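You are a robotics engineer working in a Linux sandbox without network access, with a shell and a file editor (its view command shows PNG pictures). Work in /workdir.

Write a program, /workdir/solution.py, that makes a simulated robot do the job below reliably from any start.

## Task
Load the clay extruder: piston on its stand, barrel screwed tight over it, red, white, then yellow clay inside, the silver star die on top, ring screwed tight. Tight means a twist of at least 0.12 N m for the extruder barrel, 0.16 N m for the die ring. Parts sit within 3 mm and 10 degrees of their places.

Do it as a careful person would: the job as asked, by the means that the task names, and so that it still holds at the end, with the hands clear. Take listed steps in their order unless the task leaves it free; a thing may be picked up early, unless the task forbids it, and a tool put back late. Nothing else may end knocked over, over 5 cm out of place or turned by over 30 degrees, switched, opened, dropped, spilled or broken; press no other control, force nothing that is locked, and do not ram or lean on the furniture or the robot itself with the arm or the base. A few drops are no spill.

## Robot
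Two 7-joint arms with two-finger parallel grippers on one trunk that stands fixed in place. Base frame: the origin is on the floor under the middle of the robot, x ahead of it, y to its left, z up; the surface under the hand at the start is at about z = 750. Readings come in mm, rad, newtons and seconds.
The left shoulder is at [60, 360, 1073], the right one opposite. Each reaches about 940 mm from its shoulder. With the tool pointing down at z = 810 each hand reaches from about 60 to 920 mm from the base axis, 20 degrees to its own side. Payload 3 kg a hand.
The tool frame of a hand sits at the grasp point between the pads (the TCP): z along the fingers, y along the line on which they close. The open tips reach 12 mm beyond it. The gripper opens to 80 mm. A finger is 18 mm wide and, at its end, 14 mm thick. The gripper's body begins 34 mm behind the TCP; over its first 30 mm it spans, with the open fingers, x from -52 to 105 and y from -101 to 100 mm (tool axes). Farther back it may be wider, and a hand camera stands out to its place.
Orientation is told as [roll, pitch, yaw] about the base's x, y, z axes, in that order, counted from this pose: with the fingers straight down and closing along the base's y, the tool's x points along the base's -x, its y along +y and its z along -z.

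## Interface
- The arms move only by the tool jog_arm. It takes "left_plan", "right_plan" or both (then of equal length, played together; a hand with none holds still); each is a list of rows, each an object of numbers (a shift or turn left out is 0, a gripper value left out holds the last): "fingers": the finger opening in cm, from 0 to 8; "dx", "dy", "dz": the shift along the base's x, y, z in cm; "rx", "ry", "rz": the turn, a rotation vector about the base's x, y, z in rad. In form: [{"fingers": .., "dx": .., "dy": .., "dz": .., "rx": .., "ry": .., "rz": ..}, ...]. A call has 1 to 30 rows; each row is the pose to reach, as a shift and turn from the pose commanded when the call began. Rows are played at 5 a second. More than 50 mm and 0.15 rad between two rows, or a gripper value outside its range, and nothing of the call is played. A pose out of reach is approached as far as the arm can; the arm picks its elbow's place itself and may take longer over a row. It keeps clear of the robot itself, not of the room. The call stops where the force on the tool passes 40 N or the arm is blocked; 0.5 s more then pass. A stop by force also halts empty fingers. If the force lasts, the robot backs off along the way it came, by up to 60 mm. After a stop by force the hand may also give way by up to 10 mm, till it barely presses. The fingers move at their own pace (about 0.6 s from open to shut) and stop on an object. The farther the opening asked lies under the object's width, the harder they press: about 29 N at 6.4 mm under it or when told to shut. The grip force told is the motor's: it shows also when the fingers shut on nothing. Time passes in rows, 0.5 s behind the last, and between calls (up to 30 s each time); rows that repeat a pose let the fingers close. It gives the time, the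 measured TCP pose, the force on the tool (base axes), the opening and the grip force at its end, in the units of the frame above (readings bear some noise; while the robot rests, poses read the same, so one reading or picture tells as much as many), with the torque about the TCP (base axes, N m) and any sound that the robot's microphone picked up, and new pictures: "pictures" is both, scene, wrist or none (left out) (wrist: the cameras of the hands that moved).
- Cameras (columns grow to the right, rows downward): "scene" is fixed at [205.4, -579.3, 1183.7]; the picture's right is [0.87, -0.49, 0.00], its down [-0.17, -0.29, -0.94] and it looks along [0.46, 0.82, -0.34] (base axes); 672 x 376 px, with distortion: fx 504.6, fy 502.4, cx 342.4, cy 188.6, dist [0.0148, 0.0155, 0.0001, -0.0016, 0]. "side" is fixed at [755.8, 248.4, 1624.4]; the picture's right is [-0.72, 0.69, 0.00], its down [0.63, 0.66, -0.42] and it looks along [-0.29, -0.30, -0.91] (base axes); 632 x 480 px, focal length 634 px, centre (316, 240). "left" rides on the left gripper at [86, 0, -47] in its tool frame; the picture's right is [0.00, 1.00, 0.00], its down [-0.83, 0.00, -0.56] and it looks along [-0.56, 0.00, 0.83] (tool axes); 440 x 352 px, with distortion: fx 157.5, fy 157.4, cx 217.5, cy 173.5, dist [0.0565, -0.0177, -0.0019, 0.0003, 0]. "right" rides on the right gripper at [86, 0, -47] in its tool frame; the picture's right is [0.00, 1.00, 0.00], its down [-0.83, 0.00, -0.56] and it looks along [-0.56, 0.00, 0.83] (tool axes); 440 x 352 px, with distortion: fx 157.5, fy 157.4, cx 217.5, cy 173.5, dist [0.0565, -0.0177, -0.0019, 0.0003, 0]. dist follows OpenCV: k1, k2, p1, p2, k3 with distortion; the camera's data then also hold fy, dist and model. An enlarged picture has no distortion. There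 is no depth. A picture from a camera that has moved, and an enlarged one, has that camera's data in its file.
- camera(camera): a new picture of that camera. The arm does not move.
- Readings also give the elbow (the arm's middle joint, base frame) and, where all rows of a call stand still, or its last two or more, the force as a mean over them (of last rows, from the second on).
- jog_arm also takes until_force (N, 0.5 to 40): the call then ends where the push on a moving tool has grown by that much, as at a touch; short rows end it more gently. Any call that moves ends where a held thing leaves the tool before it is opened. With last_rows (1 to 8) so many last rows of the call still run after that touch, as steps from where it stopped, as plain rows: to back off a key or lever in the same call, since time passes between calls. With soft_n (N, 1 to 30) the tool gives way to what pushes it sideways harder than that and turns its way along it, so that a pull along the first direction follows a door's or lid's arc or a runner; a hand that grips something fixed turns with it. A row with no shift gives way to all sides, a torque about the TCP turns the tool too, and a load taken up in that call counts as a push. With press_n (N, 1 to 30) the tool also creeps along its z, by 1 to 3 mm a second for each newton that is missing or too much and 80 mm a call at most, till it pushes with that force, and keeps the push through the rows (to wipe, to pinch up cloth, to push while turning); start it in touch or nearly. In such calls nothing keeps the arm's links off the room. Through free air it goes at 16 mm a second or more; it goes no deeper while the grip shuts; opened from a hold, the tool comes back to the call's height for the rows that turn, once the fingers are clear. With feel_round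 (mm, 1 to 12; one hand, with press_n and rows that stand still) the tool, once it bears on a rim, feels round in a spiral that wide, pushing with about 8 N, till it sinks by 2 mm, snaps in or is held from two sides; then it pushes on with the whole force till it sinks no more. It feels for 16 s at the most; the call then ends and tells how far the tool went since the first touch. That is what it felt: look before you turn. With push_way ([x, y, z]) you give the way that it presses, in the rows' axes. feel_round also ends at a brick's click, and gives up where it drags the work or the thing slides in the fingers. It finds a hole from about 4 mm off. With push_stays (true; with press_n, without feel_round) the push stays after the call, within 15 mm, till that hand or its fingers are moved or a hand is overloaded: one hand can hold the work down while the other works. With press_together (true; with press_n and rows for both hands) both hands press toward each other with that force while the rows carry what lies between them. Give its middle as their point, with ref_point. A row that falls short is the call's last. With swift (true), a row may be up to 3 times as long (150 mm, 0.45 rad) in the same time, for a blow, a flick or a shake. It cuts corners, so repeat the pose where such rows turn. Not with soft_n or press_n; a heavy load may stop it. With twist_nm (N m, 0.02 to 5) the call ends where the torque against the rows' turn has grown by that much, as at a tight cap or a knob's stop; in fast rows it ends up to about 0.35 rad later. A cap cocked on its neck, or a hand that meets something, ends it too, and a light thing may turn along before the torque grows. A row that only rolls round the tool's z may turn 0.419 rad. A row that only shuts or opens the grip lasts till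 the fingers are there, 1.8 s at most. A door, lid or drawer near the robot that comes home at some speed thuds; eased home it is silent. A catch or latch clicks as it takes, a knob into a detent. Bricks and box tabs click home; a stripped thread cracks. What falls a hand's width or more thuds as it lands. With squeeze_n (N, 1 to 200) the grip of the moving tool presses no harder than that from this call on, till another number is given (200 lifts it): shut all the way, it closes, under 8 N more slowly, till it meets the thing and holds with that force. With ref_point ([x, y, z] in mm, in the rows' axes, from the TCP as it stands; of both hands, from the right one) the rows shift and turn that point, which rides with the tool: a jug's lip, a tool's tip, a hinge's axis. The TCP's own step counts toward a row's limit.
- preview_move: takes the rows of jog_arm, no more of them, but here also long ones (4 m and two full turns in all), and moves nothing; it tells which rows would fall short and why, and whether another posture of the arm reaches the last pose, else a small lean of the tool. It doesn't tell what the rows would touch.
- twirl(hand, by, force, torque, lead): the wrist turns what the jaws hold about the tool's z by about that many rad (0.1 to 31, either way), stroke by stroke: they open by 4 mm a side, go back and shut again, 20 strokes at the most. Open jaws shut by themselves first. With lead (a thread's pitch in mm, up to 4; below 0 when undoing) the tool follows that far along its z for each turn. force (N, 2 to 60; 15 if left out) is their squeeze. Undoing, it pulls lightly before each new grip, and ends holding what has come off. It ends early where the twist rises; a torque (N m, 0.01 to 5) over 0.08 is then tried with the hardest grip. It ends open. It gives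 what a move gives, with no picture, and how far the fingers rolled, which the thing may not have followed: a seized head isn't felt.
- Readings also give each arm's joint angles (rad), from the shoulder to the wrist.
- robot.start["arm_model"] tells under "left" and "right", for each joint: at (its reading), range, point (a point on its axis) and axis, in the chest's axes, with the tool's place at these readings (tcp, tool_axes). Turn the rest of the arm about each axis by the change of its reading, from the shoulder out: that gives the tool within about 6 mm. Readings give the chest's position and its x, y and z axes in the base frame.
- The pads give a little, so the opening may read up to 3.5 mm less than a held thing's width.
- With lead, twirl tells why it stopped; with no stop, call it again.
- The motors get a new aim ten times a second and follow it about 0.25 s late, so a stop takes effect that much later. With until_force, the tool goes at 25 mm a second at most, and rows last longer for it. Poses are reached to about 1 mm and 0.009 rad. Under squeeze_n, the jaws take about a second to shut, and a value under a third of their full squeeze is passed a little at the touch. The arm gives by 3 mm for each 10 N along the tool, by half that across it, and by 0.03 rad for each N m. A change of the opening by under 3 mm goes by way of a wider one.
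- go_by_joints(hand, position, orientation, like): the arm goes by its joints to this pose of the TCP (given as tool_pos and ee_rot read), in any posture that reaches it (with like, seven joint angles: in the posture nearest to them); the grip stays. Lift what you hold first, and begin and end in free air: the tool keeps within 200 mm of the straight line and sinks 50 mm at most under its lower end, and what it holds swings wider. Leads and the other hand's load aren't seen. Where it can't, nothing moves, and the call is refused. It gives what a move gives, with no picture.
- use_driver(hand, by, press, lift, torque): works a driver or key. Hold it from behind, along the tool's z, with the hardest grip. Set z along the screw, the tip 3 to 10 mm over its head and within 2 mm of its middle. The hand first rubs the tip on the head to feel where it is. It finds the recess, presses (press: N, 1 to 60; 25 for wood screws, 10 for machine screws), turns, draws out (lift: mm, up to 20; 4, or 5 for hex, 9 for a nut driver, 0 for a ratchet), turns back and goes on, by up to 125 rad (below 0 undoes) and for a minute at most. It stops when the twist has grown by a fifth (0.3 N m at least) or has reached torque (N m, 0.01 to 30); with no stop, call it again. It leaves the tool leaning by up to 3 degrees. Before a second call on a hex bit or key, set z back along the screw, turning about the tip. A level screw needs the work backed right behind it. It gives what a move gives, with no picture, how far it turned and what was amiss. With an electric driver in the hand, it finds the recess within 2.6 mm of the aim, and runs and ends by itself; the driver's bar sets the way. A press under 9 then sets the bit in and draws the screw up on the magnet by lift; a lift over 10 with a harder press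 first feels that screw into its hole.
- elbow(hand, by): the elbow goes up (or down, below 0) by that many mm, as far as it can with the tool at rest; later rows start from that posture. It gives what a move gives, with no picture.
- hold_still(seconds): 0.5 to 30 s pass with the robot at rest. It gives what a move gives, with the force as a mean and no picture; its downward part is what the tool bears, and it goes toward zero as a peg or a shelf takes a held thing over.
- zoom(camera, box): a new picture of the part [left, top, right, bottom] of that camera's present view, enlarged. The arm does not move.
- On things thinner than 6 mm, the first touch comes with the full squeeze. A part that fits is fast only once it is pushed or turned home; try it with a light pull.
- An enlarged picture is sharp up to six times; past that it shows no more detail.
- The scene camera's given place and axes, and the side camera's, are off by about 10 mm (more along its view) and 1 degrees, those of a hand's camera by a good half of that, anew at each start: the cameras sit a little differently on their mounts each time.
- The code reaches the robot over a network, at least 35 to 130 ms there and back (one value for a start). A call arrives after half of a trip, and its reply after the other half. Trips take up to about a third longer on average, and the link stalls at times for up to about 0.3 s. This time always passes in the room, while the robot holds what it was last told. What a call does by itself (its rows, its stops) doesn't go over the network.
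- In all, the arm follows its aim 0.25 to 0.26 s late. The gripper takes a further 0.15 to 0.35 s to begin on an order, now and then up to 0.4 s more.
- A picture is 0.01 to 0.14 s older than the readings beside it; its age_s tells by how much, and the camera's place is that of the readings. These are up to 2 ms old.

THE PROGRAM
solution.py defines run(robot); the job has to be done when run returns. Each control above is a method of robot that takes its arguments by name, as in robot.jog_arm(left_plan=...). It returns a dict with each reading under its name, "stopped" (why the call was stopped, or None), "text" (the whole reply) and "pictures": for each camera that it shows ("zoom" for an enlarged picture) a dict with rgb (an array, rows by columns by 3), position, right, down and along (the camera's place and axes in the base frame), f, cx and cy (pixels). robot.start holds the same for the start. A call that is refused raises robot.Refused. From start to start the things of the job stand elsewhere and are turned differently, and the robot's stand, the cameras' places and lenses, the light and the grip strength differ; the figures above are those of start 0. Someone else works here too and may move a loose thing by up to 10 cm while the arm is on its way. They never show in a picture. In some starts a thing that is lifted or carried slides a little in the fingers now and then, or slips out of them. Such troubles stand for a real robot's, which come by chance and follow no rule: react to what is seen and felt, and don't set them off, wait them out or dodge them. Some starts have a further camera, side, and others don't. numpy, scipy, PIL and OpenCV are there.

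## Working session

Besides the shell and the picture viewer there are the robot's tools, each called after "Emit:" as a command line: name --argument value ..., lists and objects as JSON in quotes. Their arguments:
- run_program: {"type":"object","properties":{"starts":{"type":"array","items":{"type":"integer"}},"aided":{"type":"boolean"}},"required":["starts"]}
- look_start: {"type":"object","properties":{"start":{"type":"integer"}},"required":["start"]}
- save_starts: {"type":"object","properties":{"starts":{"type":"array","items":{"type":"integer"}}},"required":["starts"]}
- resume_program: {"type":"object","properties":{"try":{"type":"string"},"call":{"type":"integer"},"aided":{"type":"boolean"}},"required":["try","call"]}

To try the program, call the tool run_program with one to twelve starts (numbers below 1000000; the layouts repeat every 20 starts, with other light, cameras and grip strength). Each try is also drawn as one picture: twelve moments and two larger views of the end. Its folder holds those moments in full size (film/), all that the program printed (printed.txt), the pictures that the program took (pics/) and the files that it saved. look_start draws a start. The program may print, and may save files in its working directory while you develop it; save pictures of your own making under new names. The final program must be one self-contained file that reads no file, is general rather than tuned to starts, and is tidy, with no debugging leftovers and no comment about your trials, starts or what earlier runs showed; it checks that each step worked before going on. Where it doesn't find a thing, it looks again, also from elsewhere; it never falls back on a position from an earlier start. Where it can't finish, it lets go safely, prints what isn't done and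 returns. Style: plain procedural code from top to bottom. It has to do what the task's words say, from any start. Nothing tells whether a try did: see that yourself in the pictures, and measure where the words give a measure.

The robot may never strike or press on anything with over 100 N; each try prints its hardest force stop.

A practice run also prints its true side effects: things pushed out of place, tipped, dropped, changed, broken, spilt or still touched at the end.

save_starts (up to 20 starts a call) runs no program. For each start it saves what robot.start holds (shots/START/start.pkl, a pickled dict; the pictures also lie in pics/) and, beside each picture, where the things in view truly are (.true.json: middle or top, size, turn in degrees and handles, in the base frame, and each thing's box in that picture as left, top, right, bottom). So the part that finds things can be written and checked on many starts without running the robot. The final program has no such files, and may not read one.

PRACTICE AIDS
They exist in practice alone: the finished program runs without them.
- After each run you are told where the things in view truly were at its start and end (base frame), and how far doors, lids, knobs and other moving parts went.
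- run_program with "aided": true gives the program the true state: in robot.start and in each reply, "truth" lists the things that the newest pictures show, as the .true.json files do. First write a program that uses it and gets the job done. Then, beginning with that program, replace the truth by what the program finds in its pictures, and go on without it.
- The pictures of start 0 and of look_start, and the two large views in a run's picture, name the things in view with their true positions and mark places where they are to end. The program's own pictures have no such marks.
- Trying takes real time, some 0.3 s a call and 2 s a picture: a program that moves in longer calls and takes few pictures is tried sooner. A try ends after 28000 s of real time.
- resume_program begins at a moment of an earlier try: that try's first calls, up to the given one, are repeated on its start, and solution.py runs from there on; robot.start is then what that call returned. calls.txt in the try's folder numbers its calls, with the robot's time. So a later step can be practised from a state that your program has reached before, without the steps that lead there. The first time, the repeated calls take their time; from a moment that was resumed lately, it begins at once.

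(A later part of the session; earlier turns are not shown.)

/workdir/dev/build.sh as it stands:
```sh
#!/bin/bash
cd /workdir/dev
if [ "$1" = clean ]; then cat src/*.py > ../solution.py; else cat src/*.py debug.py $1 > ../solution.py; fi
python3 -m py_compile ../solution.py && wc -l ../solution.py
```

```bash
cd /workdir; cp -r dev/src dev/src_v4; dev/build.sh clean; sed -n 1,400p solution.py
```

```text
1215 ../solution.py
"""Load the clay extruder: piston, barrel, red, white and yellow clay, star die, ring.

Lengths are in mm and angles in rad. Every part is a body of revolution, so its pose is
(foot, axes): the middle of its underside and a rotation whose third column is its axis.
"""
import cv2
import numpy as np
from scipy.optimize import linear_sum_assignment
from scipy.spatial.transform import Rotation as Rot

SIDES = {'left': 1, 'right': -1}
UP = np.array([0.0, 0.0, 1.0])
UPRIGHT = np.eye(3)
ON_SIDE, ON_HEAD = np.pi / 2, np.pi
TOOL_DOWN = np.diag([-1.0, 1.0, -1.0])
CAMERA_AT = np.array([86.0, 0.0, -47.0])
CAMERA_AXES = np.array([[0, -0.8274, -0.5616], [1, 0, 0], [0, -0.5616, 0.8274]])
EASY_POSTURE = [0.0, -0.2, 0.0, 2.35, 0.0, 1.0, 0.0]
REACH = 820.0
TABLE_HEIGHT = 750.0
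BOARD_THICKNESS = 9.0
COLLAR_HEIGHT = 85.0

# rims: (radius, height) of the circular edges; walls: (radius, from, to) of the cylinders;
# paint: (radius, height, colour) of circles on the surface; tilts: how it can lie once it has fallen;
# grip, waists: where along its axis it is taken when upright, and when fallen; girth: width at the grip;
# rest, seat: height of its foot over the stand's collar when it is let go, and when it is home;
# slack: how much higher than rest it may be let go; twist: the torque in N m that counts as tight.
STAND = dict(rims=[(16.5, 0), (16.5, -18.5), (11, 0), (11, 7)],
             walls=[(16.5, -18.5, 0), (11, 0, 7.2), (3, 8, 16)],
             paint=[(14, 0, 'teal'), (7, 8, 'grey')], height=16, grip=0)
SLUG = dict(rims=[(10.35, 15.2), (10.4, 1.1)], walls=[(10.42, 1.1, 15.2)], height=16, tilts=[ON_SIDE],
            grip=19, waists=[8], girth=21, squeeze=15, rest=73.3, slack=2.5)
PARTS = {
    'piston': dict(rims=[(10.03, 14), (10.83, 13.2), (10.85, 8.8), (10.95, 6.5), (10.9, 1), (3.3, 0)],
                   walls=[(10.8, 1, 13.2)], height=14, tilts=[ON_SIDE, ON_HEAD],
                   paint=[(6, 14, 'yellow'), (10.85, 7.6, 'dark'), (8, 0, 'yellow'), (3.3, 0, 'edge')],
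                   grip=14.5, waists=[7], girth=21.8, squeeze=200, rest=8, seat=8, slack=1.5),
    'barrel': dict(rims=[(11.33, 79), (13.1, 79), (15.05, 69), (15, 0), (11.3, 0)],
                   walls=[(15, 0, 69), (13.7, 69, 78.5)], height=79, tilts=[ON_SIDE, ON_HEAD],
                   paint=[(12.3, 79, 'teal'), (14.4, 69, 'teal'), (15, 40, 'teal'), (13, 0, 'teal')],
                   grip=58, waists=[58, 42, 26], girth=30, squeeze=200, rest=5, seat=0, slack=2.5, turning_grip=60, twist=0.12),
    'red clay': dict(SLUG, paint=[(6, 16, 'red'), (10.4, 9, 'red')], hue=(0.6, 0), seat=22),
    'white clay': dict(SLUG, paint=[(1, 16, 'white'), (6, 16, 'white'), (10.4, 9, 'grey')], hue=(0, 0), seat=38),
    'yellow clay': dict(SLUG, paint=[(6, 16, 'yellow'), (10.4, 9, 'yellow')], hue=(0.15, 0.7), seat=54),
    'star die': dict(rims=[(7.03, 22), (7.48, 8), (13.2, 8), (13.1, 5.9), (11, 0)],
                     walls=[(7.48, 8, 21.6), (13.15, 5.9, 8), (11, 0, 5.9)], height=22, tilts=[1.22, 1.96, ON_HEAD],
                     paint=[(10.5, 8, 'grey'), (6.2, 22, 'grey'), (9.5, 0, 'grey')],
                     grip=22, waists=[7], girth=15, squeeze=200, rest=73, seat=73, slack=1.5),
    'ring': dict(rims=[(8.52, 14), (15.5, 14), (17.5, 11.3), (17.75, 0.3), (13.9, 0)],
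                 walls=[(17.7, 0.3, 11.3), (15.5, 11.3, 14)], height=14, tilts=[ON_SIDE, ON_HEAD],
                 paint=[(10.5, 14, 'teal'), (14.5, 14, 'teal'), (17.7, 6, 'teal'), (16, 0, 'teal')],
                 grip=14.5, waists=[7], girth=35.4, squeeze=200, rest=76.3, seat=71, slack=1.5, turning_grip=11, twist=0.16),
}
THINGS = {**PARTS, 'square die': dict(PARTS['star die'], paint=[(10.5, 8, 'black'), (6.2, 22, 'black')])}

state = {}      # the robot and its newest readings
aims = {}       # per hand: the pose it was last told to take
mounts = {}     # per hand: place and axes of its camera in the tool frame
world = {}      # the stand, the loose things around it and the parts already fitted


class Setback(Exception):
    """A step didn't go as it should."""


# ---------------------------------------------------------------- moving

def call(name, **arguments):
    try:
        reply = getattr(state['robot'], name)(**arguments)
    except state['robot'].Refused as refusal:
        raise Setback(f'{name} was refused: {refusal}')
    state['now'].update(reply)
    return reply


def attitude(pose):
    """A hand's turn: its yaw about the vertical, then its lean as a rotation vector."""
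    return Rot.from_euler('z', pose['yaw']) * Rot.from_rotvec(pose['lean'])


def measured(hand):
    """The TCP and the tool's axes as they read."""
    turn = Rot.from_euler('xyz', state['now'][hand + '_ee_rot'])
    return np.array(state['now'][hand + '_tool_pos']), turn.as_matrix() @ TOOL_DOWN


def from_shoulder(hand, point):
    """Level distance and bearing of a point from the hand's shoulder."""
    x, y = point[:2] - np.array(state['arms'][hand]['point'][0][:2])
    return np.hypot(x, y), np.arctan2(y, x)


def wrist_sign(hand):
    return np.sign(state['wrist_sign'][hand])


def yaw_range(hand, point):
    """The yaws that the wrist can take over a point, with a margin."""
    low, high = np.sort(wrist_sign(hand) * np.array(state['arms'][hand]['range'][6]))
    return from_shoulder(hand, point)[1] + np.array([low + 0.35, high - 0.35])


def strain(hand, pose):
    """How awkward a pose is for the arm: stretched far out, or with the hand in line with the forearm."""
    pointing = attitude(pose).apply(-UP)
    stretch, bearing = from_shoulder(hand, pose['pos'] - 250 * pointing)
    forearm = Rot.from_euler('yz', [-0.8, bearing]).apply(-UP)
    return max(stretch - 775, 0) / 10 + 3 * max(0.6 - np.arccos(forearm @ pointing), 0)


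def aim_as_measured(hand):
    tcp = measured(hand)[0]
    roll, pitch, yaw = state['now'][hand + '_ee_rot']
    wound = from_shoulder(hand, tcp)[1] + wrist_sign(hand) * state['now'][hand + '_joint angles'][6]
    yaw += 2 * np.pi * round((wound - yaw) / (2 * np.pi))
    aims[hand] = dict(pos=tcp, yaw=yaw, lean=Rot.from_euler('xy', [roll, pitch]).as_rotvec())


def play(hand, poses, fingers, options):
    """Send one call's rows. Returns why it was cut short, or None."""
    start, rows = aims[hand], []
    for pose in poses:
        turn = (attitude(pose) * attitude(start).inv()).as_rotvec()
        values = [*(pose['pos'] - start['pos']) / 10, *turn]
        rows.append(dict(zip(('dx', 'dy', 'dz', 'rx', 'ry', 'rz'), map(float, values))))
    if fingers is not None:
        rows[0]['fingers'] = float(fingers) / 10
    stopped = call('jog_arm', **{hand + '_plan': rows}, **options)['stopped']
    miss = measured(hand)[0] - poses[-1]['pos']
    travelled = np.linalg.norm(poses[-1]['pos'] - start['pos']) > 12
    if stopped or 'press_n' in options or travelled and np.linalg.norm(miss) > 3:
        aim_as_measured(hand)
        if not stopped:
            # A pressing hand is aimed below where it stands.
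            aims[hand]['pos'] += 0.5 * options.get('press_n', 0) * measured(hand)[1][:, 2]
    else:
        # Each arrival is a little off by chance, so the readings correct the aim only in part.
        aims[hand] = dict(poses[-1], pos=poses[-1]['pos'] + 0.3 * travelled * miss)
    if not stopped and travelled and np.linalg.norm(miss) > 12:
        return 'the arm fell short'
    return stopped


def attempt(hand, *goals, fingers=None, step=45.0, roll=0.4, rest=1, **options):
    """Go through the goals, each a dict of pos, yaw or lean. Returns why it stopped, or None."""
    last, poses = aims[hand], []
    for number, goal in enumerate(goals, 1):
        only_rolls = set(goal) == {'yaw'} and np.linalg.norm(last['lean']) < 0.02
        goal = {**last, **goal}
        length = np.linalg.norm(goal['pos'] - last['pos'])
        angle = abs(goal['yaw'] - last['yaw']) + np.linalg.norm(goal['lean'] - last['lean'])
        count = int(np.ceil(max(length / step, angle / (roll if only_rolls else 0.14), 1)))
        shares = np.arange(1.0, count + 1) / count
        if number == len(goals) and not options and (length > 8 * count or angle > 0.08 * count):
            shares = np.append(shares[:-1], 1 - np.array([0.35, 0.1, 0]) / count)
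        poses += [{key: last[key] + (goal[key] - last[key]) * share for key in last} for share in shares]
        last = goal
    poses += [last] * rest
    for first in range(0, len(poses), 30):
        stopped = play(hand, poses[first:first + 30], fingers, options)
        if stopped:
            return stopped
    return None


def move(hand, *goals, **options):
    """Like attempt, for moves that nothing should stop."""
    stopped = attempt(hand, *goals, **options)
    if stopped:
        raise Setback(stopped)


def at_height(point, height):
    return np.array([point[0], point[1], height])


def safe_height():
    """A TCP height at which the fingers and what they hold pass over everything."""
    hang = max(PARTS[world['held']]['grip'], 25) if world['held'] else 12
    return world['stand'][2] + assembly()['height'] + hang + 25


def travel(hand, pos, yaw, lean=np.zeros(3), fingers=None):
    """Go up, across and down to a pose; a steep lean is given up for the way across."""
    here = aims[hand]['pos']
    height = max(safe_height(), min(here[2], pos[2]))
    goals = [dict(pos=at_height(here, height))] if here[2] < height else []
    across = dict(pos=at_height(pos, max(height, pos[2])), yaw=yaw)
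    if max(np.linalg.norm(lean), np.linalg.norm(aims[hand]['lean'])) > 0.3:
        goals += [dict(lean=np.zeros(3)), across, dict(lean=lean)]
    else:
        goals += [dict(across, lean=lean)]
    move(hand, *goals, dict(pos=pos), fingers=fingers)


def elbow_has_strayed(hand):
    return abs(state['now'][hand + '_joint angles'][2]) > 0.55


def park(hand):
    """Take the hand to its own side, with the elbow up."""
    spot = np.array([530.0, 390.0 * SIDES[hand], TABLE_HEIGHT + 300])
    if np.linalg.norm(aims[hand]['pos'] - spot) > 10:
        travel(hand, spot, 0.0)
    if elbow_has_strayed(hand):
        call('go_by_joints', hand=hand, position=spot.tolist(), orientation=[0.0, 0.0, 0.0], like=EASY_POSTURE)
        aim_as_measured(hand)


def make_room(hand):
    """Take the other hand out of this one's way."""
    park('right' if hand == 'left' else 'left')


def nearer_hand(point):
    return min(SIDES, key=lambda hand: from_shoulder(hand, point)[0])


def working_yaw(hand):
    """The yaw at the stand that has the camera on the hand's own side."""
    return from_shoulder(hand, world['stand'])[1] - 1.75 * SIDES[hand]


# ---------------------------------------------------------------- pictures and outlines

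def make_view(hand, picture, tcp, tool):
    """A hand camera's picture with its colour gradients and the pose it was taken from."""
    smooth = cv2.GaussianBlur(np.log(picture['rgb'].astype(np.float32) + 20), (0, 0), 1.0)
    return dict(hand=hand, tcp=tcp, tool=tool, smooth=smooth, f=picture['f'],
                centre=np.array([picture['cx'], picture['cy']]),
                slopes=[cv2.Sobel(smooth, cv2.CV_32F, *order) / 8 for order in ((1, 0), (0, 1))])


def camera_of(view):
    at, axes = mounts[view['hand']]
    return view['tcp'] + view['tool'] @ at, view['tool'] @ axes


def project(view, points):
    eye, axes = camera_of(view)
    rays = (points - eye) @ axes
    return view['centre'] + view['f'] * rays[..., :2] / np.maximum(rays[..., 2:], 1)


def in_picture(view, pixels):
    height, width = view['smooth'].shape[:2]
    return np.all((pixels > 2) & (pixels < [width - 3, height - 3]), axis=-1)


def sample(image, pixels):
    """The image's values at a two-dimensional array of pixel positions."""
    return cv2.remap(image, pixels.astype(np.float32), None, cv2.INTER_LINEAR)


def circle(radius, height, count):
    angles = np.linspace(0, 2 * np.pi, count, endpoint=False)
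    return np.column_stack([radius * np.cos(angles), radius * np.sin(angles), np.full(count, height)])


def on_axis(pose, height):
    return pose[0] + pose[1][:, 2] * height


def tilt_of(pose):
    return np.arccos(np.clip(pose[1][2, 2], -1, 1))


def lowest_point(shape, pose):
    """The height of a shape's lowest point."""
    edges = [*shape['rims'], (0, 0), (0, shape['height'])]
    return min(on_axis(pose, height)[2] - radius * np.sin(tilt_of(pose)) for radius, height in edges)


def resting(shape, spot, tilt, heading):
    """The pose of a thing that rests with its middle over the spot, tilted toward the heading."""
    axes = Rot.from_euler('yz', [tilt, heading]).as_matrix()
    foot = spot - axes[:, 2] * shape['height'] / 2
    return foot + UP * (spot[2] - lowest_point(shape, (foot, axes))), axes


def postures(shape):
    """The tilts and headings in which a part can rest."""
    return [(tilt, heading) for tilt in (0, *shape['tilts'])
            for heading in np.radians(np.arange(0, 360, 360 if tilt in (0, ON_HEAD) else 12))]


def unhidden(points, eye, bodies):
    """Which points the eye sees past the bodies, each given as (shape, pose)."""
    seen = np.ones(len(points), bool)
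    for shape, (foot, axes) in bodies:
        start, ray = (points - foot) @ axes, (eye - points) @ axes + 1e-9
        nearest = -np.sum(start[:, :2] * ray[:, :2], 1) / np.sum(ray[:, :2] ** 2, 1)
        for radius, low, high in shape['walls']:
            ends = (np.array([[low + 0.15], [high - 0.15]]) - start[:, 2]) / ray[:, 2]
            first, last = np.maximum(ends.min(0), 0), np.minimum(ends.max(0), 1)
            passing = start[:, :2] + np.clip(nearest, first, last)[:, None] * ray[:, :2]
            seen &= (last <= first) | (np.hypot(*passing.T) > radius - 0.4)
    return seen


def outline(view, shape, pose, others=()):
    """The visible edge points of a shape, their pixels and the edge normals in the picture."""
    foot, axes = pose
    eye = camera_of(view)[0]
    points = [circle(radius, height, int(5 * radius)) for radius, height in shape['rims']]
    tangents = [np.cross(UP, rim) / np.hypot(*rim[0, :2]) for rim in points]
    x, y, _ = (eye - foot) @ axes
    for radius, low, high in shape['walls']:
        if np.hypot(x, y) > 1.3 * radius and high - low > 4:
            heights = np.linspace(low + 1, high - 1, int(0.7 * (high - low)))
            for angle in np.arctan2(y, x) + np.array([1, -1]) * np.arccos(radius / np.hypot(x, y)):
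                points.append(radius * np.array([np.cos(angle), np.sin(angle), 0]) + np.outer(heights, UP))
                tangents.append(np.tile(UP, (len(heights), 1)))
    points, tangents = foot + np.vstack(points) @ axes.T, np.vstack(tangents) @ axes.T
    pixels = project(view, points)
    along = project(view, points + 0.1 * tangents) - pixels
    normals = along[:, ::-1] * [1, -1] / (np.linalg.norm(along, axis=1)[:, None] + 1e-9)
    seen = in_picture(view, pixels) & unhidden(points, eye, [(shape, pose), *others])
    return points[seen], pixels[seen], normals[seen]


def slopes_at(view, pixels, normals):
    """Gradient strength across and along the outline, at several pixels for each of its points."""
    right, down = (sample(slope, pixels) for slope in view['slopes'])
    a, b = normals[:, None, :1], normals[:, None, 1:]
    return np.linalg.norm(right * a + down * b, axis=-1), np.linalg.norm(down * a - right * b, axis=-1)


def best_shift(view, pixels, normals, reach):
    """The shift, by up to reach pixels, that lays the outline best on the picture's edges."""
    steps = np.linspace(-reach, reach, 2 * int(min(reach / 1.3, 30)) + 3)
    shifts = np.stack(np.meshgrid(steps, steps), -1).reshape(-1, 2)
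    across, along = slopes_at(view, pixels[::2, None] + shifts, normals[::2])
    support = (across ** 2 - along ** 2) / (across ** 2 + along ** 2 + 0.05 ** 2)
    return shifts[support.mean(0).argmax()]


def nearest_edges(view, pixels, normals, reach):
    """For each outline point, how many pixels off the nearest strong edge lies, and its weight."""
    steps = np.arange(-2 * reach - 1, 2 * reach + 1.1, 0.5)
    across, along = slopes_at(view, pixels[:, None] + steps[:, None] * normals[:, None], normals)
    before, middle, after = across[:, :-4], across[:, 2:-2], across[:, 4:]
    peaks = (middle >= across[:, 1:-3]) & (middle > across[:, 3:-1]) & (middle > 1.5 * along[:, 2:-2])
    merit = peaks * middle * np.exp(-0.5 * (steps[2:-2] / reach) ** 2)
    best = np.arange(len(pixels)), merit.argmax(1)
    bend = np.minimum(before[best] - 2 * middle[best] + after[best], -1e-6)
    misses = steps[2:-2][best[1]] + np.clip(0.5 * (before[best] - after[best]) / bend, -0.5, 0.5)
    return misses, np.tanh(merit[best] / 0.04)


def fit(views, shape, pose, spread, search, others=(), calibrate=False):
    """Move a shape until its outline lies on the edges in the views.

    spread tells how far the pose may be off (sideways, in height, in tilt), search how far to
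    look for it. With calibrate, the camera's mount is adjusted too. Returns the pose and the
    share of the outline that is borne out by edges.
    """
    foot, axes = np.array(pose[0], float), pose[1]
    free = [3, 3, 3, 0.03, 0.03, 0.03] if calibrate else [1e-6] * 6
    stiffness = np.maximum([spread[0], spread[0], spread[1], spread[2], spread[2], *free], 1e-6) ** -2.0
    moved = np.zeros(11)
    for turn, reach in enumerate((3, 3, 3, 2, 1.5, 1.5)):
        pivot = foot + axes[:, 2] * min(shape['grip'], shape['height'])
        rows, misses, weights = [], [], []
        for view in views:
            points, pixels, normals = outline(view, shape, (foot, axes), others)
            if len(points) < 20:
                continue
            eye, camera = camera_of(view)
            rays = (points - eye) @ camera
            shift = np.zeros(2)
            if turn < 1 + calibrate:
                shift = best_shift(view, pixels, normals, search * view['f'] / rays[:, 2].mean())
            miss, weight = nearest_edges(view, pixels + shift, normals, reach)
            pull = np.column_stack([normals, -np.sum(normals * rays[:, :2], 1) / rays[:, 2]])
            pull *= view['f'] / rays[:, 2:]
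            push = pull @ camera.T
            rows.append(np.hstack([push, np.cross(points - pivot, push) @ axes[:, :2], -pull, np.cross(pull, rays)]))
            misses.append(miss + normals @ shift)
            weights.append(weight)
        if not rows:
            return pose, 0.0
        rows, misses, weights = np.vstack(rows), np.concatenate(misses), np.concatenate(weights)
        step = np.zeros(11)
        for scale in (100 if turn < 1 + calibrate else 3, 2, 1, 0.7):
            trust = weights / (1 + ((misses - rows @ step) / scale) ** 2) / 4
            step = np.linalg.solve(rows.T * trust @ rows + np.diag(stiffness),
                                   rows.T * trust @ misses - stiffness * moved)
        moved += step
        tilt = Rot.from_rotvec(axes[:, :2] @ step[3:5]).as_matrix()
        foot, axes = pivot + step[:3] + tilt @ (foot - pivot), tilt @ axes
        if calibrate:
            at, camera = mounts[views[0]['hand']]
            mounts[views[0]['hand']] = at + camera @ step[5:8], camera @ Rot.from_rotvec(step[8:]).as_matrix()
    return (foot, axes), float(np.mean(weights * (np.abs(misses - rows @ step) < 1.5)))


# ---------------------------------------------------------------- finding things
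```

```bash
cd /workdir; sed -n 398,690p solution.py
```

```text
# ---------------------------------------------------------------- finding things

def look(hand, point=None, size=None):
    """An enlarged picture, about size mm high, round the point; without one, the whole view."""
    lens, (tcp, tool), (at, axes) = state['lenses'][hand], measured(hand), mounts[hand]
    limits = np.array(lens['rgb'].shape[1::-1])
    middle, half = limits / 2, limits / 2
    if point is not None:
        ray = (point - tcp - tool @ at) @ tool @ axes
        middle = np.array([lens['cx'], lens['cy']]) + lens['f'] * ray[:2] / ray[2]
        share = size * lens['f'] * np.linalg.norm(ray) / ray[2] ** 2 / limits[1]
        half = limits / 2 * np.clip(share, 1 / 6, 1)
        middle = np.clip(middle, half, limits - half)
    box = [int(value) for value in (*(middle - half), *(middle + half))]
    return make_view(hand, call('zoom', camera=hand, box=box)['pictures']['zoom'], tcp, tool)


def ramp(values, low, high):
    return np.clip((values - low) / (high - low), 0, 1)


def colour_map(view, colour):
    """How well each pixel has the colour, from 0 to 1. The board's wood sets the brightness."""
    if 'colours' not in view:
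        red, green, blue = cv2.split(view['smooth'])
        warm, yellow = red - green, green - blue
        wood = (np.abs(warm - 0.16) < 0.09) & (np.abs(yellow - 0.27) < 0.09)
        light = green - np.median(green[wood] if wood.mean() > 0.03 else green)
        plain = ramp(np.maximum(np.abs(warm), np.abs(yellow)), 0.2, 0.13)
        view['colours'] = dict(
            teal=ramp(warm, -0.1, -0.4) * ramp(yellow, -0.35, -0.15),
            red=ramp(warm, 0.35, 0.6) * ramp(yellow, -0.25, -0.12),
            yellow=ramp(yellow, 0.45, 0.7), dark=ramp(light, -0.15, -0.55),
            white=plain * ramp(light, 0, 0.2), grey=plain * ramp(light, -0.55, -0.35),
            black=plain * ramp(light, -0.3, -0.45),
            edge=ramp(np.linalg.norm(np.dstack(view['slopes']), axis=2), 0.03, 0.07))
    return view['colours'][colour]


def colour_match(view, shape, pose, others=()):
    """How well the picture has the shape's colours where the pose puts them."""
    matches = []
    for radius, height, colour in shape['paint']:
        points = pose[0] + circle(radius, height, 24) @ pose[1].T
        pixels = project(view, points)
        facing = unhidden(points, camera_of(view)[0], [(shape, pose)])
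        seen = facing & in_picture(view, pixels) & unhidden(points, camera_of(view)[0], others)
        if facing.any():
            values = sample(colour_map(view, colour), pixels[None])[0] * seen
            matches.append(np.percentile(values[facing], 60))
    return float(np.mean(matches or 0))


def recognise(views, shape, pose, spread, others=()):
    """Fit a thing near a pose. Returns how sure that is, from 0 to 1, and where it is."""
    pose, share = fit(views, shape, pose, spread, spread[0], others)
    return share * np.mean([colour_match(view, shape, pose, others) for view in views]), pose


def examine(views, shape, spot, others=()):
    """Like recognise, for a part that may rest in any posture at about this spot."""
    spread = 12 + shape['height'] / 3, 8, 0.2
    results = [recognise(views, shape, resting(shape, spot, *posture), spread, others) for posture in postures(shape)]
    score, pose = max(results, key=lambda result: result[0])
    upright = recognise(views, shape, (pose[0], UPRIGHT), (3, 3, 0), others)
    return upright if tilt_of(pose) < 0.2 and upright[0] > score - 0.08 else (score, pose)


def table_grid(centre, height, reach):
    """Points 2 mm apart on a level plane."""
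    xs, ys = (np.arange(-span, span + 1, 2.0) for span in reach)
    return np.stack(np.meshgrid(centre[0] + xs, centre[1] + ys, [height]), -1)[:, :, 0]


def seen_on(view, image, grid, blur):
    """The image as it lies on the grid's plane, blurred by so many mm."""
    return cv2.GaussianBlur(sample(image, project(view, grid)), (0, 0), blur / 2)


def peaks(response, grid, count, least):
    tops = (response == cv2.dilate(response, np.ones((11, 11)))) & (response > least)
    return grid[tops][np.argsort(-response[tops])[:count]]


def edge_directions(view):
    """The products of the picture's gradients, levelled so that faint edges count too."""
    if 'directions' not in view:
        right, down = view['slopes']
        products = np.dstack([(right * right).sum(2), (right * down).sum(2), (down * down).sum(2)])
        view['directions'] = products / (products[..., :1] + products[..., 2:] + 0.06 ** 2)
    return view['directions']


def board_grid():
    return table_grid(world['stand'], board_height(), (230, 340))


def likeness(view, shape, height):
    """How much each point of the board's grid shows the shape's colour, that high, with edges all round."""
    levels = [board_grid() + UP * height * share for share in (0.4, 0.7, 1)]
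    fill = np.mean([seen_on(view, colour_map(view, shape['paint'][0][2]), level, 6) for level in levels], 0)
    xx, xy, yy = cv2.split(seen_on(view, edge_directions(view), levels[-1], 9))
    return fill * np.sqrt(np.abs(xx * yy - xy ** 2))


def board_height():
    return world['stand'][2] - COLLAR_HEIGHT


def assembly():
    """The stand with the parts fitted so far, as one shape with its foot at the collar's top."""
    whole = dict(STAND)
    for part in (PARTS[name] for name in world['fitted']):
        seat = part['seat']
        whole['rims'] = whole['rims'] + [(radius, seat + z) for radius, z in part['rims']]
        whole['walls'] = whole['walls'] + [(radius, seat + low, seat + high) for radius, low, high in part['walls']]
        whole['paint'] = whole['paint'] + [(radius, seat + z, colour) for radius, z, colour in part['paint']]
        whole['height'] = max(whole['height'], seat + part['height'])
    return whole


def stand_body():
    return assembly(), (world['stand'], UPRIGHT)


def sight(views, names):
    """All that looks like one of the named things standing upright: (score, name, view's number, pose)."""
    found, in_front = [], [stand_body()]
    for name in sorted(names, key=lambda name: name != 'barrel'):
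        for number, view in enumerate(views):
            for spot in peaks(likeness(view, THINGS[name], THINGS[name]['height']), board_grid(), 5, 0.008):
                score, pose = recognise([view], THINGS[name], (spot, UPRIGHT), (9, 0, 0), in_front)
                found += [(score, name, number, pose)] * bool(score > 0.2)
        found.sort(key=lambda sighting: -sighting[0])
        # The barrel hides what is behind it, and its top looks much like the ring.
        in_front += [(THINGS[name], pose) for score, _, _, pose in found[:1] if name == 'barrel' and score > 0.45]
    return found


def identify(sightings):
    """Give each thing the place that suits it best, no two the same. Returns the poses by name."""
    names, places, scores, poses = list(THINGS), [], {}, {}
    for score, name, number, pose in sightings:
        near = [index for index, place in enumerate(places) if np.linalg.norm(place - pose[0]) < 14]
        if not near:
            places.append(pose[0])
        key = names.index(name), near[0] if near else len(places) - 1
        scores.setdefault(key, {}).setdefault(number, score)
        poses.setdefault(key, pose)
    table = np.zeros((len(names), len(places)))
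    for key, by_view in scores.items():
        table[key] = sum(score ** 4 for score in by_view.values())
    return {names[row]: poses[row, column] for row, column in zip(*linear_sum_assignment(-table))
            if table[row, column] > 0.4 ** 4}


def plate_turn(views):
    """The bearing of the stand's column from its axis, by the outline of the black foot plate."""
    def frame(margin):
        corners = np.array([[-40, -55], [50, -55], [50, 55], [-40, 55]])
        corners = corners + margin * np.sign(corners)
        edge = np.vstack([np.linspace(corners[side - 1], corners[side], 20) for side in range(4)])
        return np.column_stack([edge, np.full(len(edge), 8 - COLLAR_HEIGHT)])
    turns = np.radians(np.arange(-180, 180, 2))
    rotations = Rot.from_euler('z', turns).as_matrix().transpose(0, 2, 1)
    merit = sum(sign * sample(colour_map(view, 'black'), project(view, world['stand'] + frame(margin) @ rotations))
                for view in views for margin, sign in ((-4, 1), (4, -1)))
    return turns[merit.mean(1).argmax()]


def pose_for_view(hand, point, offset, turn, pitch=0.0):
    """Go where the point lies at the offset in the tool frame, turned from the arm's bearing."""
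    pose = dict(yaw=from_shoulder(hand, point)[1] + turn * SIDES[hand], lean=np.array([0, pitch, 0]))
    return point - attitude(pose).apply(TOOL_DOWN @ offset), pose['yaw'], pose['lean']


def find_stand():
    """Find the teal collar over the black plate, from where the hands are and then from elsewhere."""
    for spot in (None, (600, 150), (450, 300), (700, 350)):
        for hand, side in SIDES.items():
            if spot:
                make_room(hand)
                travel(hand, np.array([spot[0], spot[1] * side, TABLE_HEIGHT + 300]), 0.0)
            view = look(hand)
            grid = table_grid((650, 0), world['stand'][2], (400, 600))
            response = seen_on(view, colour_map(view, 'teal'), grid - UP * 8, 10)
            response *= seen_on(view, colour_map(view, 'black'), grid - UP * (COLLAR_HEIGHT - 10), 25) ** 2
            for place in peaks(response, grid, 2, 0.03):
                if confirm_stand(place):
                    return
    raise Setback('the stand is not to be seen')


def confirm_stand(place):
    """Look from nearby whether the stand is at about this place, and note where exactly."""
    hand = nearer_hand(place)
    make_room(hand)
    top = place + UP * assembly()['height']
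    travel(hand, *pose_for_view(hand, top, (60, 0, 100), -1.75))
    view = look(hand, top - UP * 15, 130)
    pose, share = fit([view], assembly(), (place, UPRIGHT), (30, 2, 0), 35)
    if share < 0.45 or colour_match(view, assembly(), pose) < 0.4:
        return False
    world['stand'] = at_height(pose[0], place[2])
    return True


def calibrate(hand, height_spread):
    """Find how the camera sits on the hand, and the collar's place, from views all round the collar."""
    make_room(hand)
    for _ in range(3):
        views = []
        for offset, turn, pitch in (((86, 0, 75), -1.75, 0), ((0, 0, 45), -1.75, 0), ((0, 70, 60), 0, 0),
                                    ((0, -60, 70), 0, -0.4), ((0, 0, 45), 1.3, 0)):
            pos, yaw, lean = pose_for_view(hand, world['stand'], offset, turn, pitch)
            (move(hand, dict(pos=pos, yaw=yaw, lean=lean)) if views else travel(hand, pos, yaw, lean))
            views.append(look(hand, world['stand'], 75))
        mounts[hand] = CAMERA_AT, CAMERA_AXES
        pose, share = fit(views, STAND, (world['stand'], UPRIGHT), (10, height_spread, 0), 14, calibrate=True)
        if share > 0.55 and all(fit([view], STAND, pose, (0, 0, 0), 0)[1] > 0.4 for view in views):
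            world['stand'] = pose[0]
            return
        mounts[hand] = CAMERA_AT, CAMERA_AXES
        find_stand()
    raise Setback('the views of the stand do not agree')


def survey(shift=(0, 0)):
    """Map the upright loose things from both sides of the stand. Returns the views and the sightings."""
    middle, views = at_height(world['stand'], board_height()), []
    for hand in sorted(SIDES, key=lambda hand: abs(aims[hand]['pos'][1])):
        make_room(hand)
        travel(hand, middle + [shift[0] - 50, (shift[1] + 125) * SIDES[hand], 235], 0.0)
        views += [look(hand, middle + [-25, across * SIDES[hand], 0], 280) for across in (150, -30)]
    sightings = sight(views, [name for name in THINGS if name not in world['fitted']])
    world['loose'], world['turn'] = identify(sightings), plate_turn(views)
    spots = [world['stand']] + [pose[0] for pose in world['loose'].values()]
    world.setdefault('area', (np.min(spots, 0)[:2], np.max(spots, 0)[:2]))
    return views, sightings


def likely_spots(views, name):
    """Where the part may lie: where it seems to stand, then where its colour shows and nothing else stands."""
    part, loose = PARTS[name], world['loose']
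    responses = [likeness(view, part, min(part['height'], part['girth'])) for view in views]
    response = np.sqrt(np.maximum(*responses[:2]) * np.maximum(*responses[2:])) + 0.1 * np.max(responses, 0)
    known = [world['stand']] + [pose[0] for pose in loose.values()]
    spots = [spot for spot in peaks(response, board_grid(), 12, 0.002)
             if np.linalg.norm((known - spot)[:, :2], axis=1).min() > 18]
    return [loose[other][0] for other in [name] if other in loose] + spots[:3] + [
        loose[other][0] for other in look_alikes(name) if other in loose]


def look_alikes(name):
    colour = THINGS[name]['paint'][0][2]
    return [other for other, shape in THINGS.items()
            if other != name and other not in world['fitted'] and shape['paint'][0][2] == colour]


def study(name, spot):
    """Look at a spot from three sides, never from behind the parts' area. Returns the part's pose if it is there."""
    hand, part = nearer_hand(spot), PARTS[name]
    make_room(hand)
    views = []
    for offset in ((-50, 0, 220), (40, 110 * SIDES[hand], 220), (86, 0, 220)):
        pos, yaw, lean = pose_for_view(hand, spot, offset, -1.75)
        pos[0] = min(pos[0], world['area'][1][0])
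        travel(hand, pos, yaw, lean)
        views.append(look(hand, spot + 10 * UP, 110 + part['height']))
    score, pose = examine(views, part, spot, [stand_body()])
    middle = at_height(on_axis(pose, part['height'] / 2), lowest_point(part, pose))
    rivals = [recognise(views, THINGS[other], (middle, UPRIGHT), (20, 0, 0), [stand_body()])
              for other in look_alikes(name)]
    overlapping = [rival for rival, (foot, _) in rivals if np.linalg.norm(foot - middle) < 18]
    return pose if score > max([0.45, *overlapping]) else None


def search(name):
    """Find a part wherever and however it lies, looking from more places while it is missing."""
    for shift in ((0, 0), (-70, 90), (50, -70)):
        views, sightings = survey(shift)
        for spot in likely_spots(views, name):
            pose = study(name, spot) if from_shoulder(nearer_hand(spot), spot)[0] < REACH else None
            if pose:
                middle = on_axis(pose, PARTS[name]['height'] / 2)
                rest = [seen for seen in sightings if seen[1] != name and np.hypot(*(seen[3][0] - middle)[:2]) > 14]
                world['loose'] = {**identify(rest), name: pose}
                return
    raise Setback(f'the {name} is not to be seen')
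```

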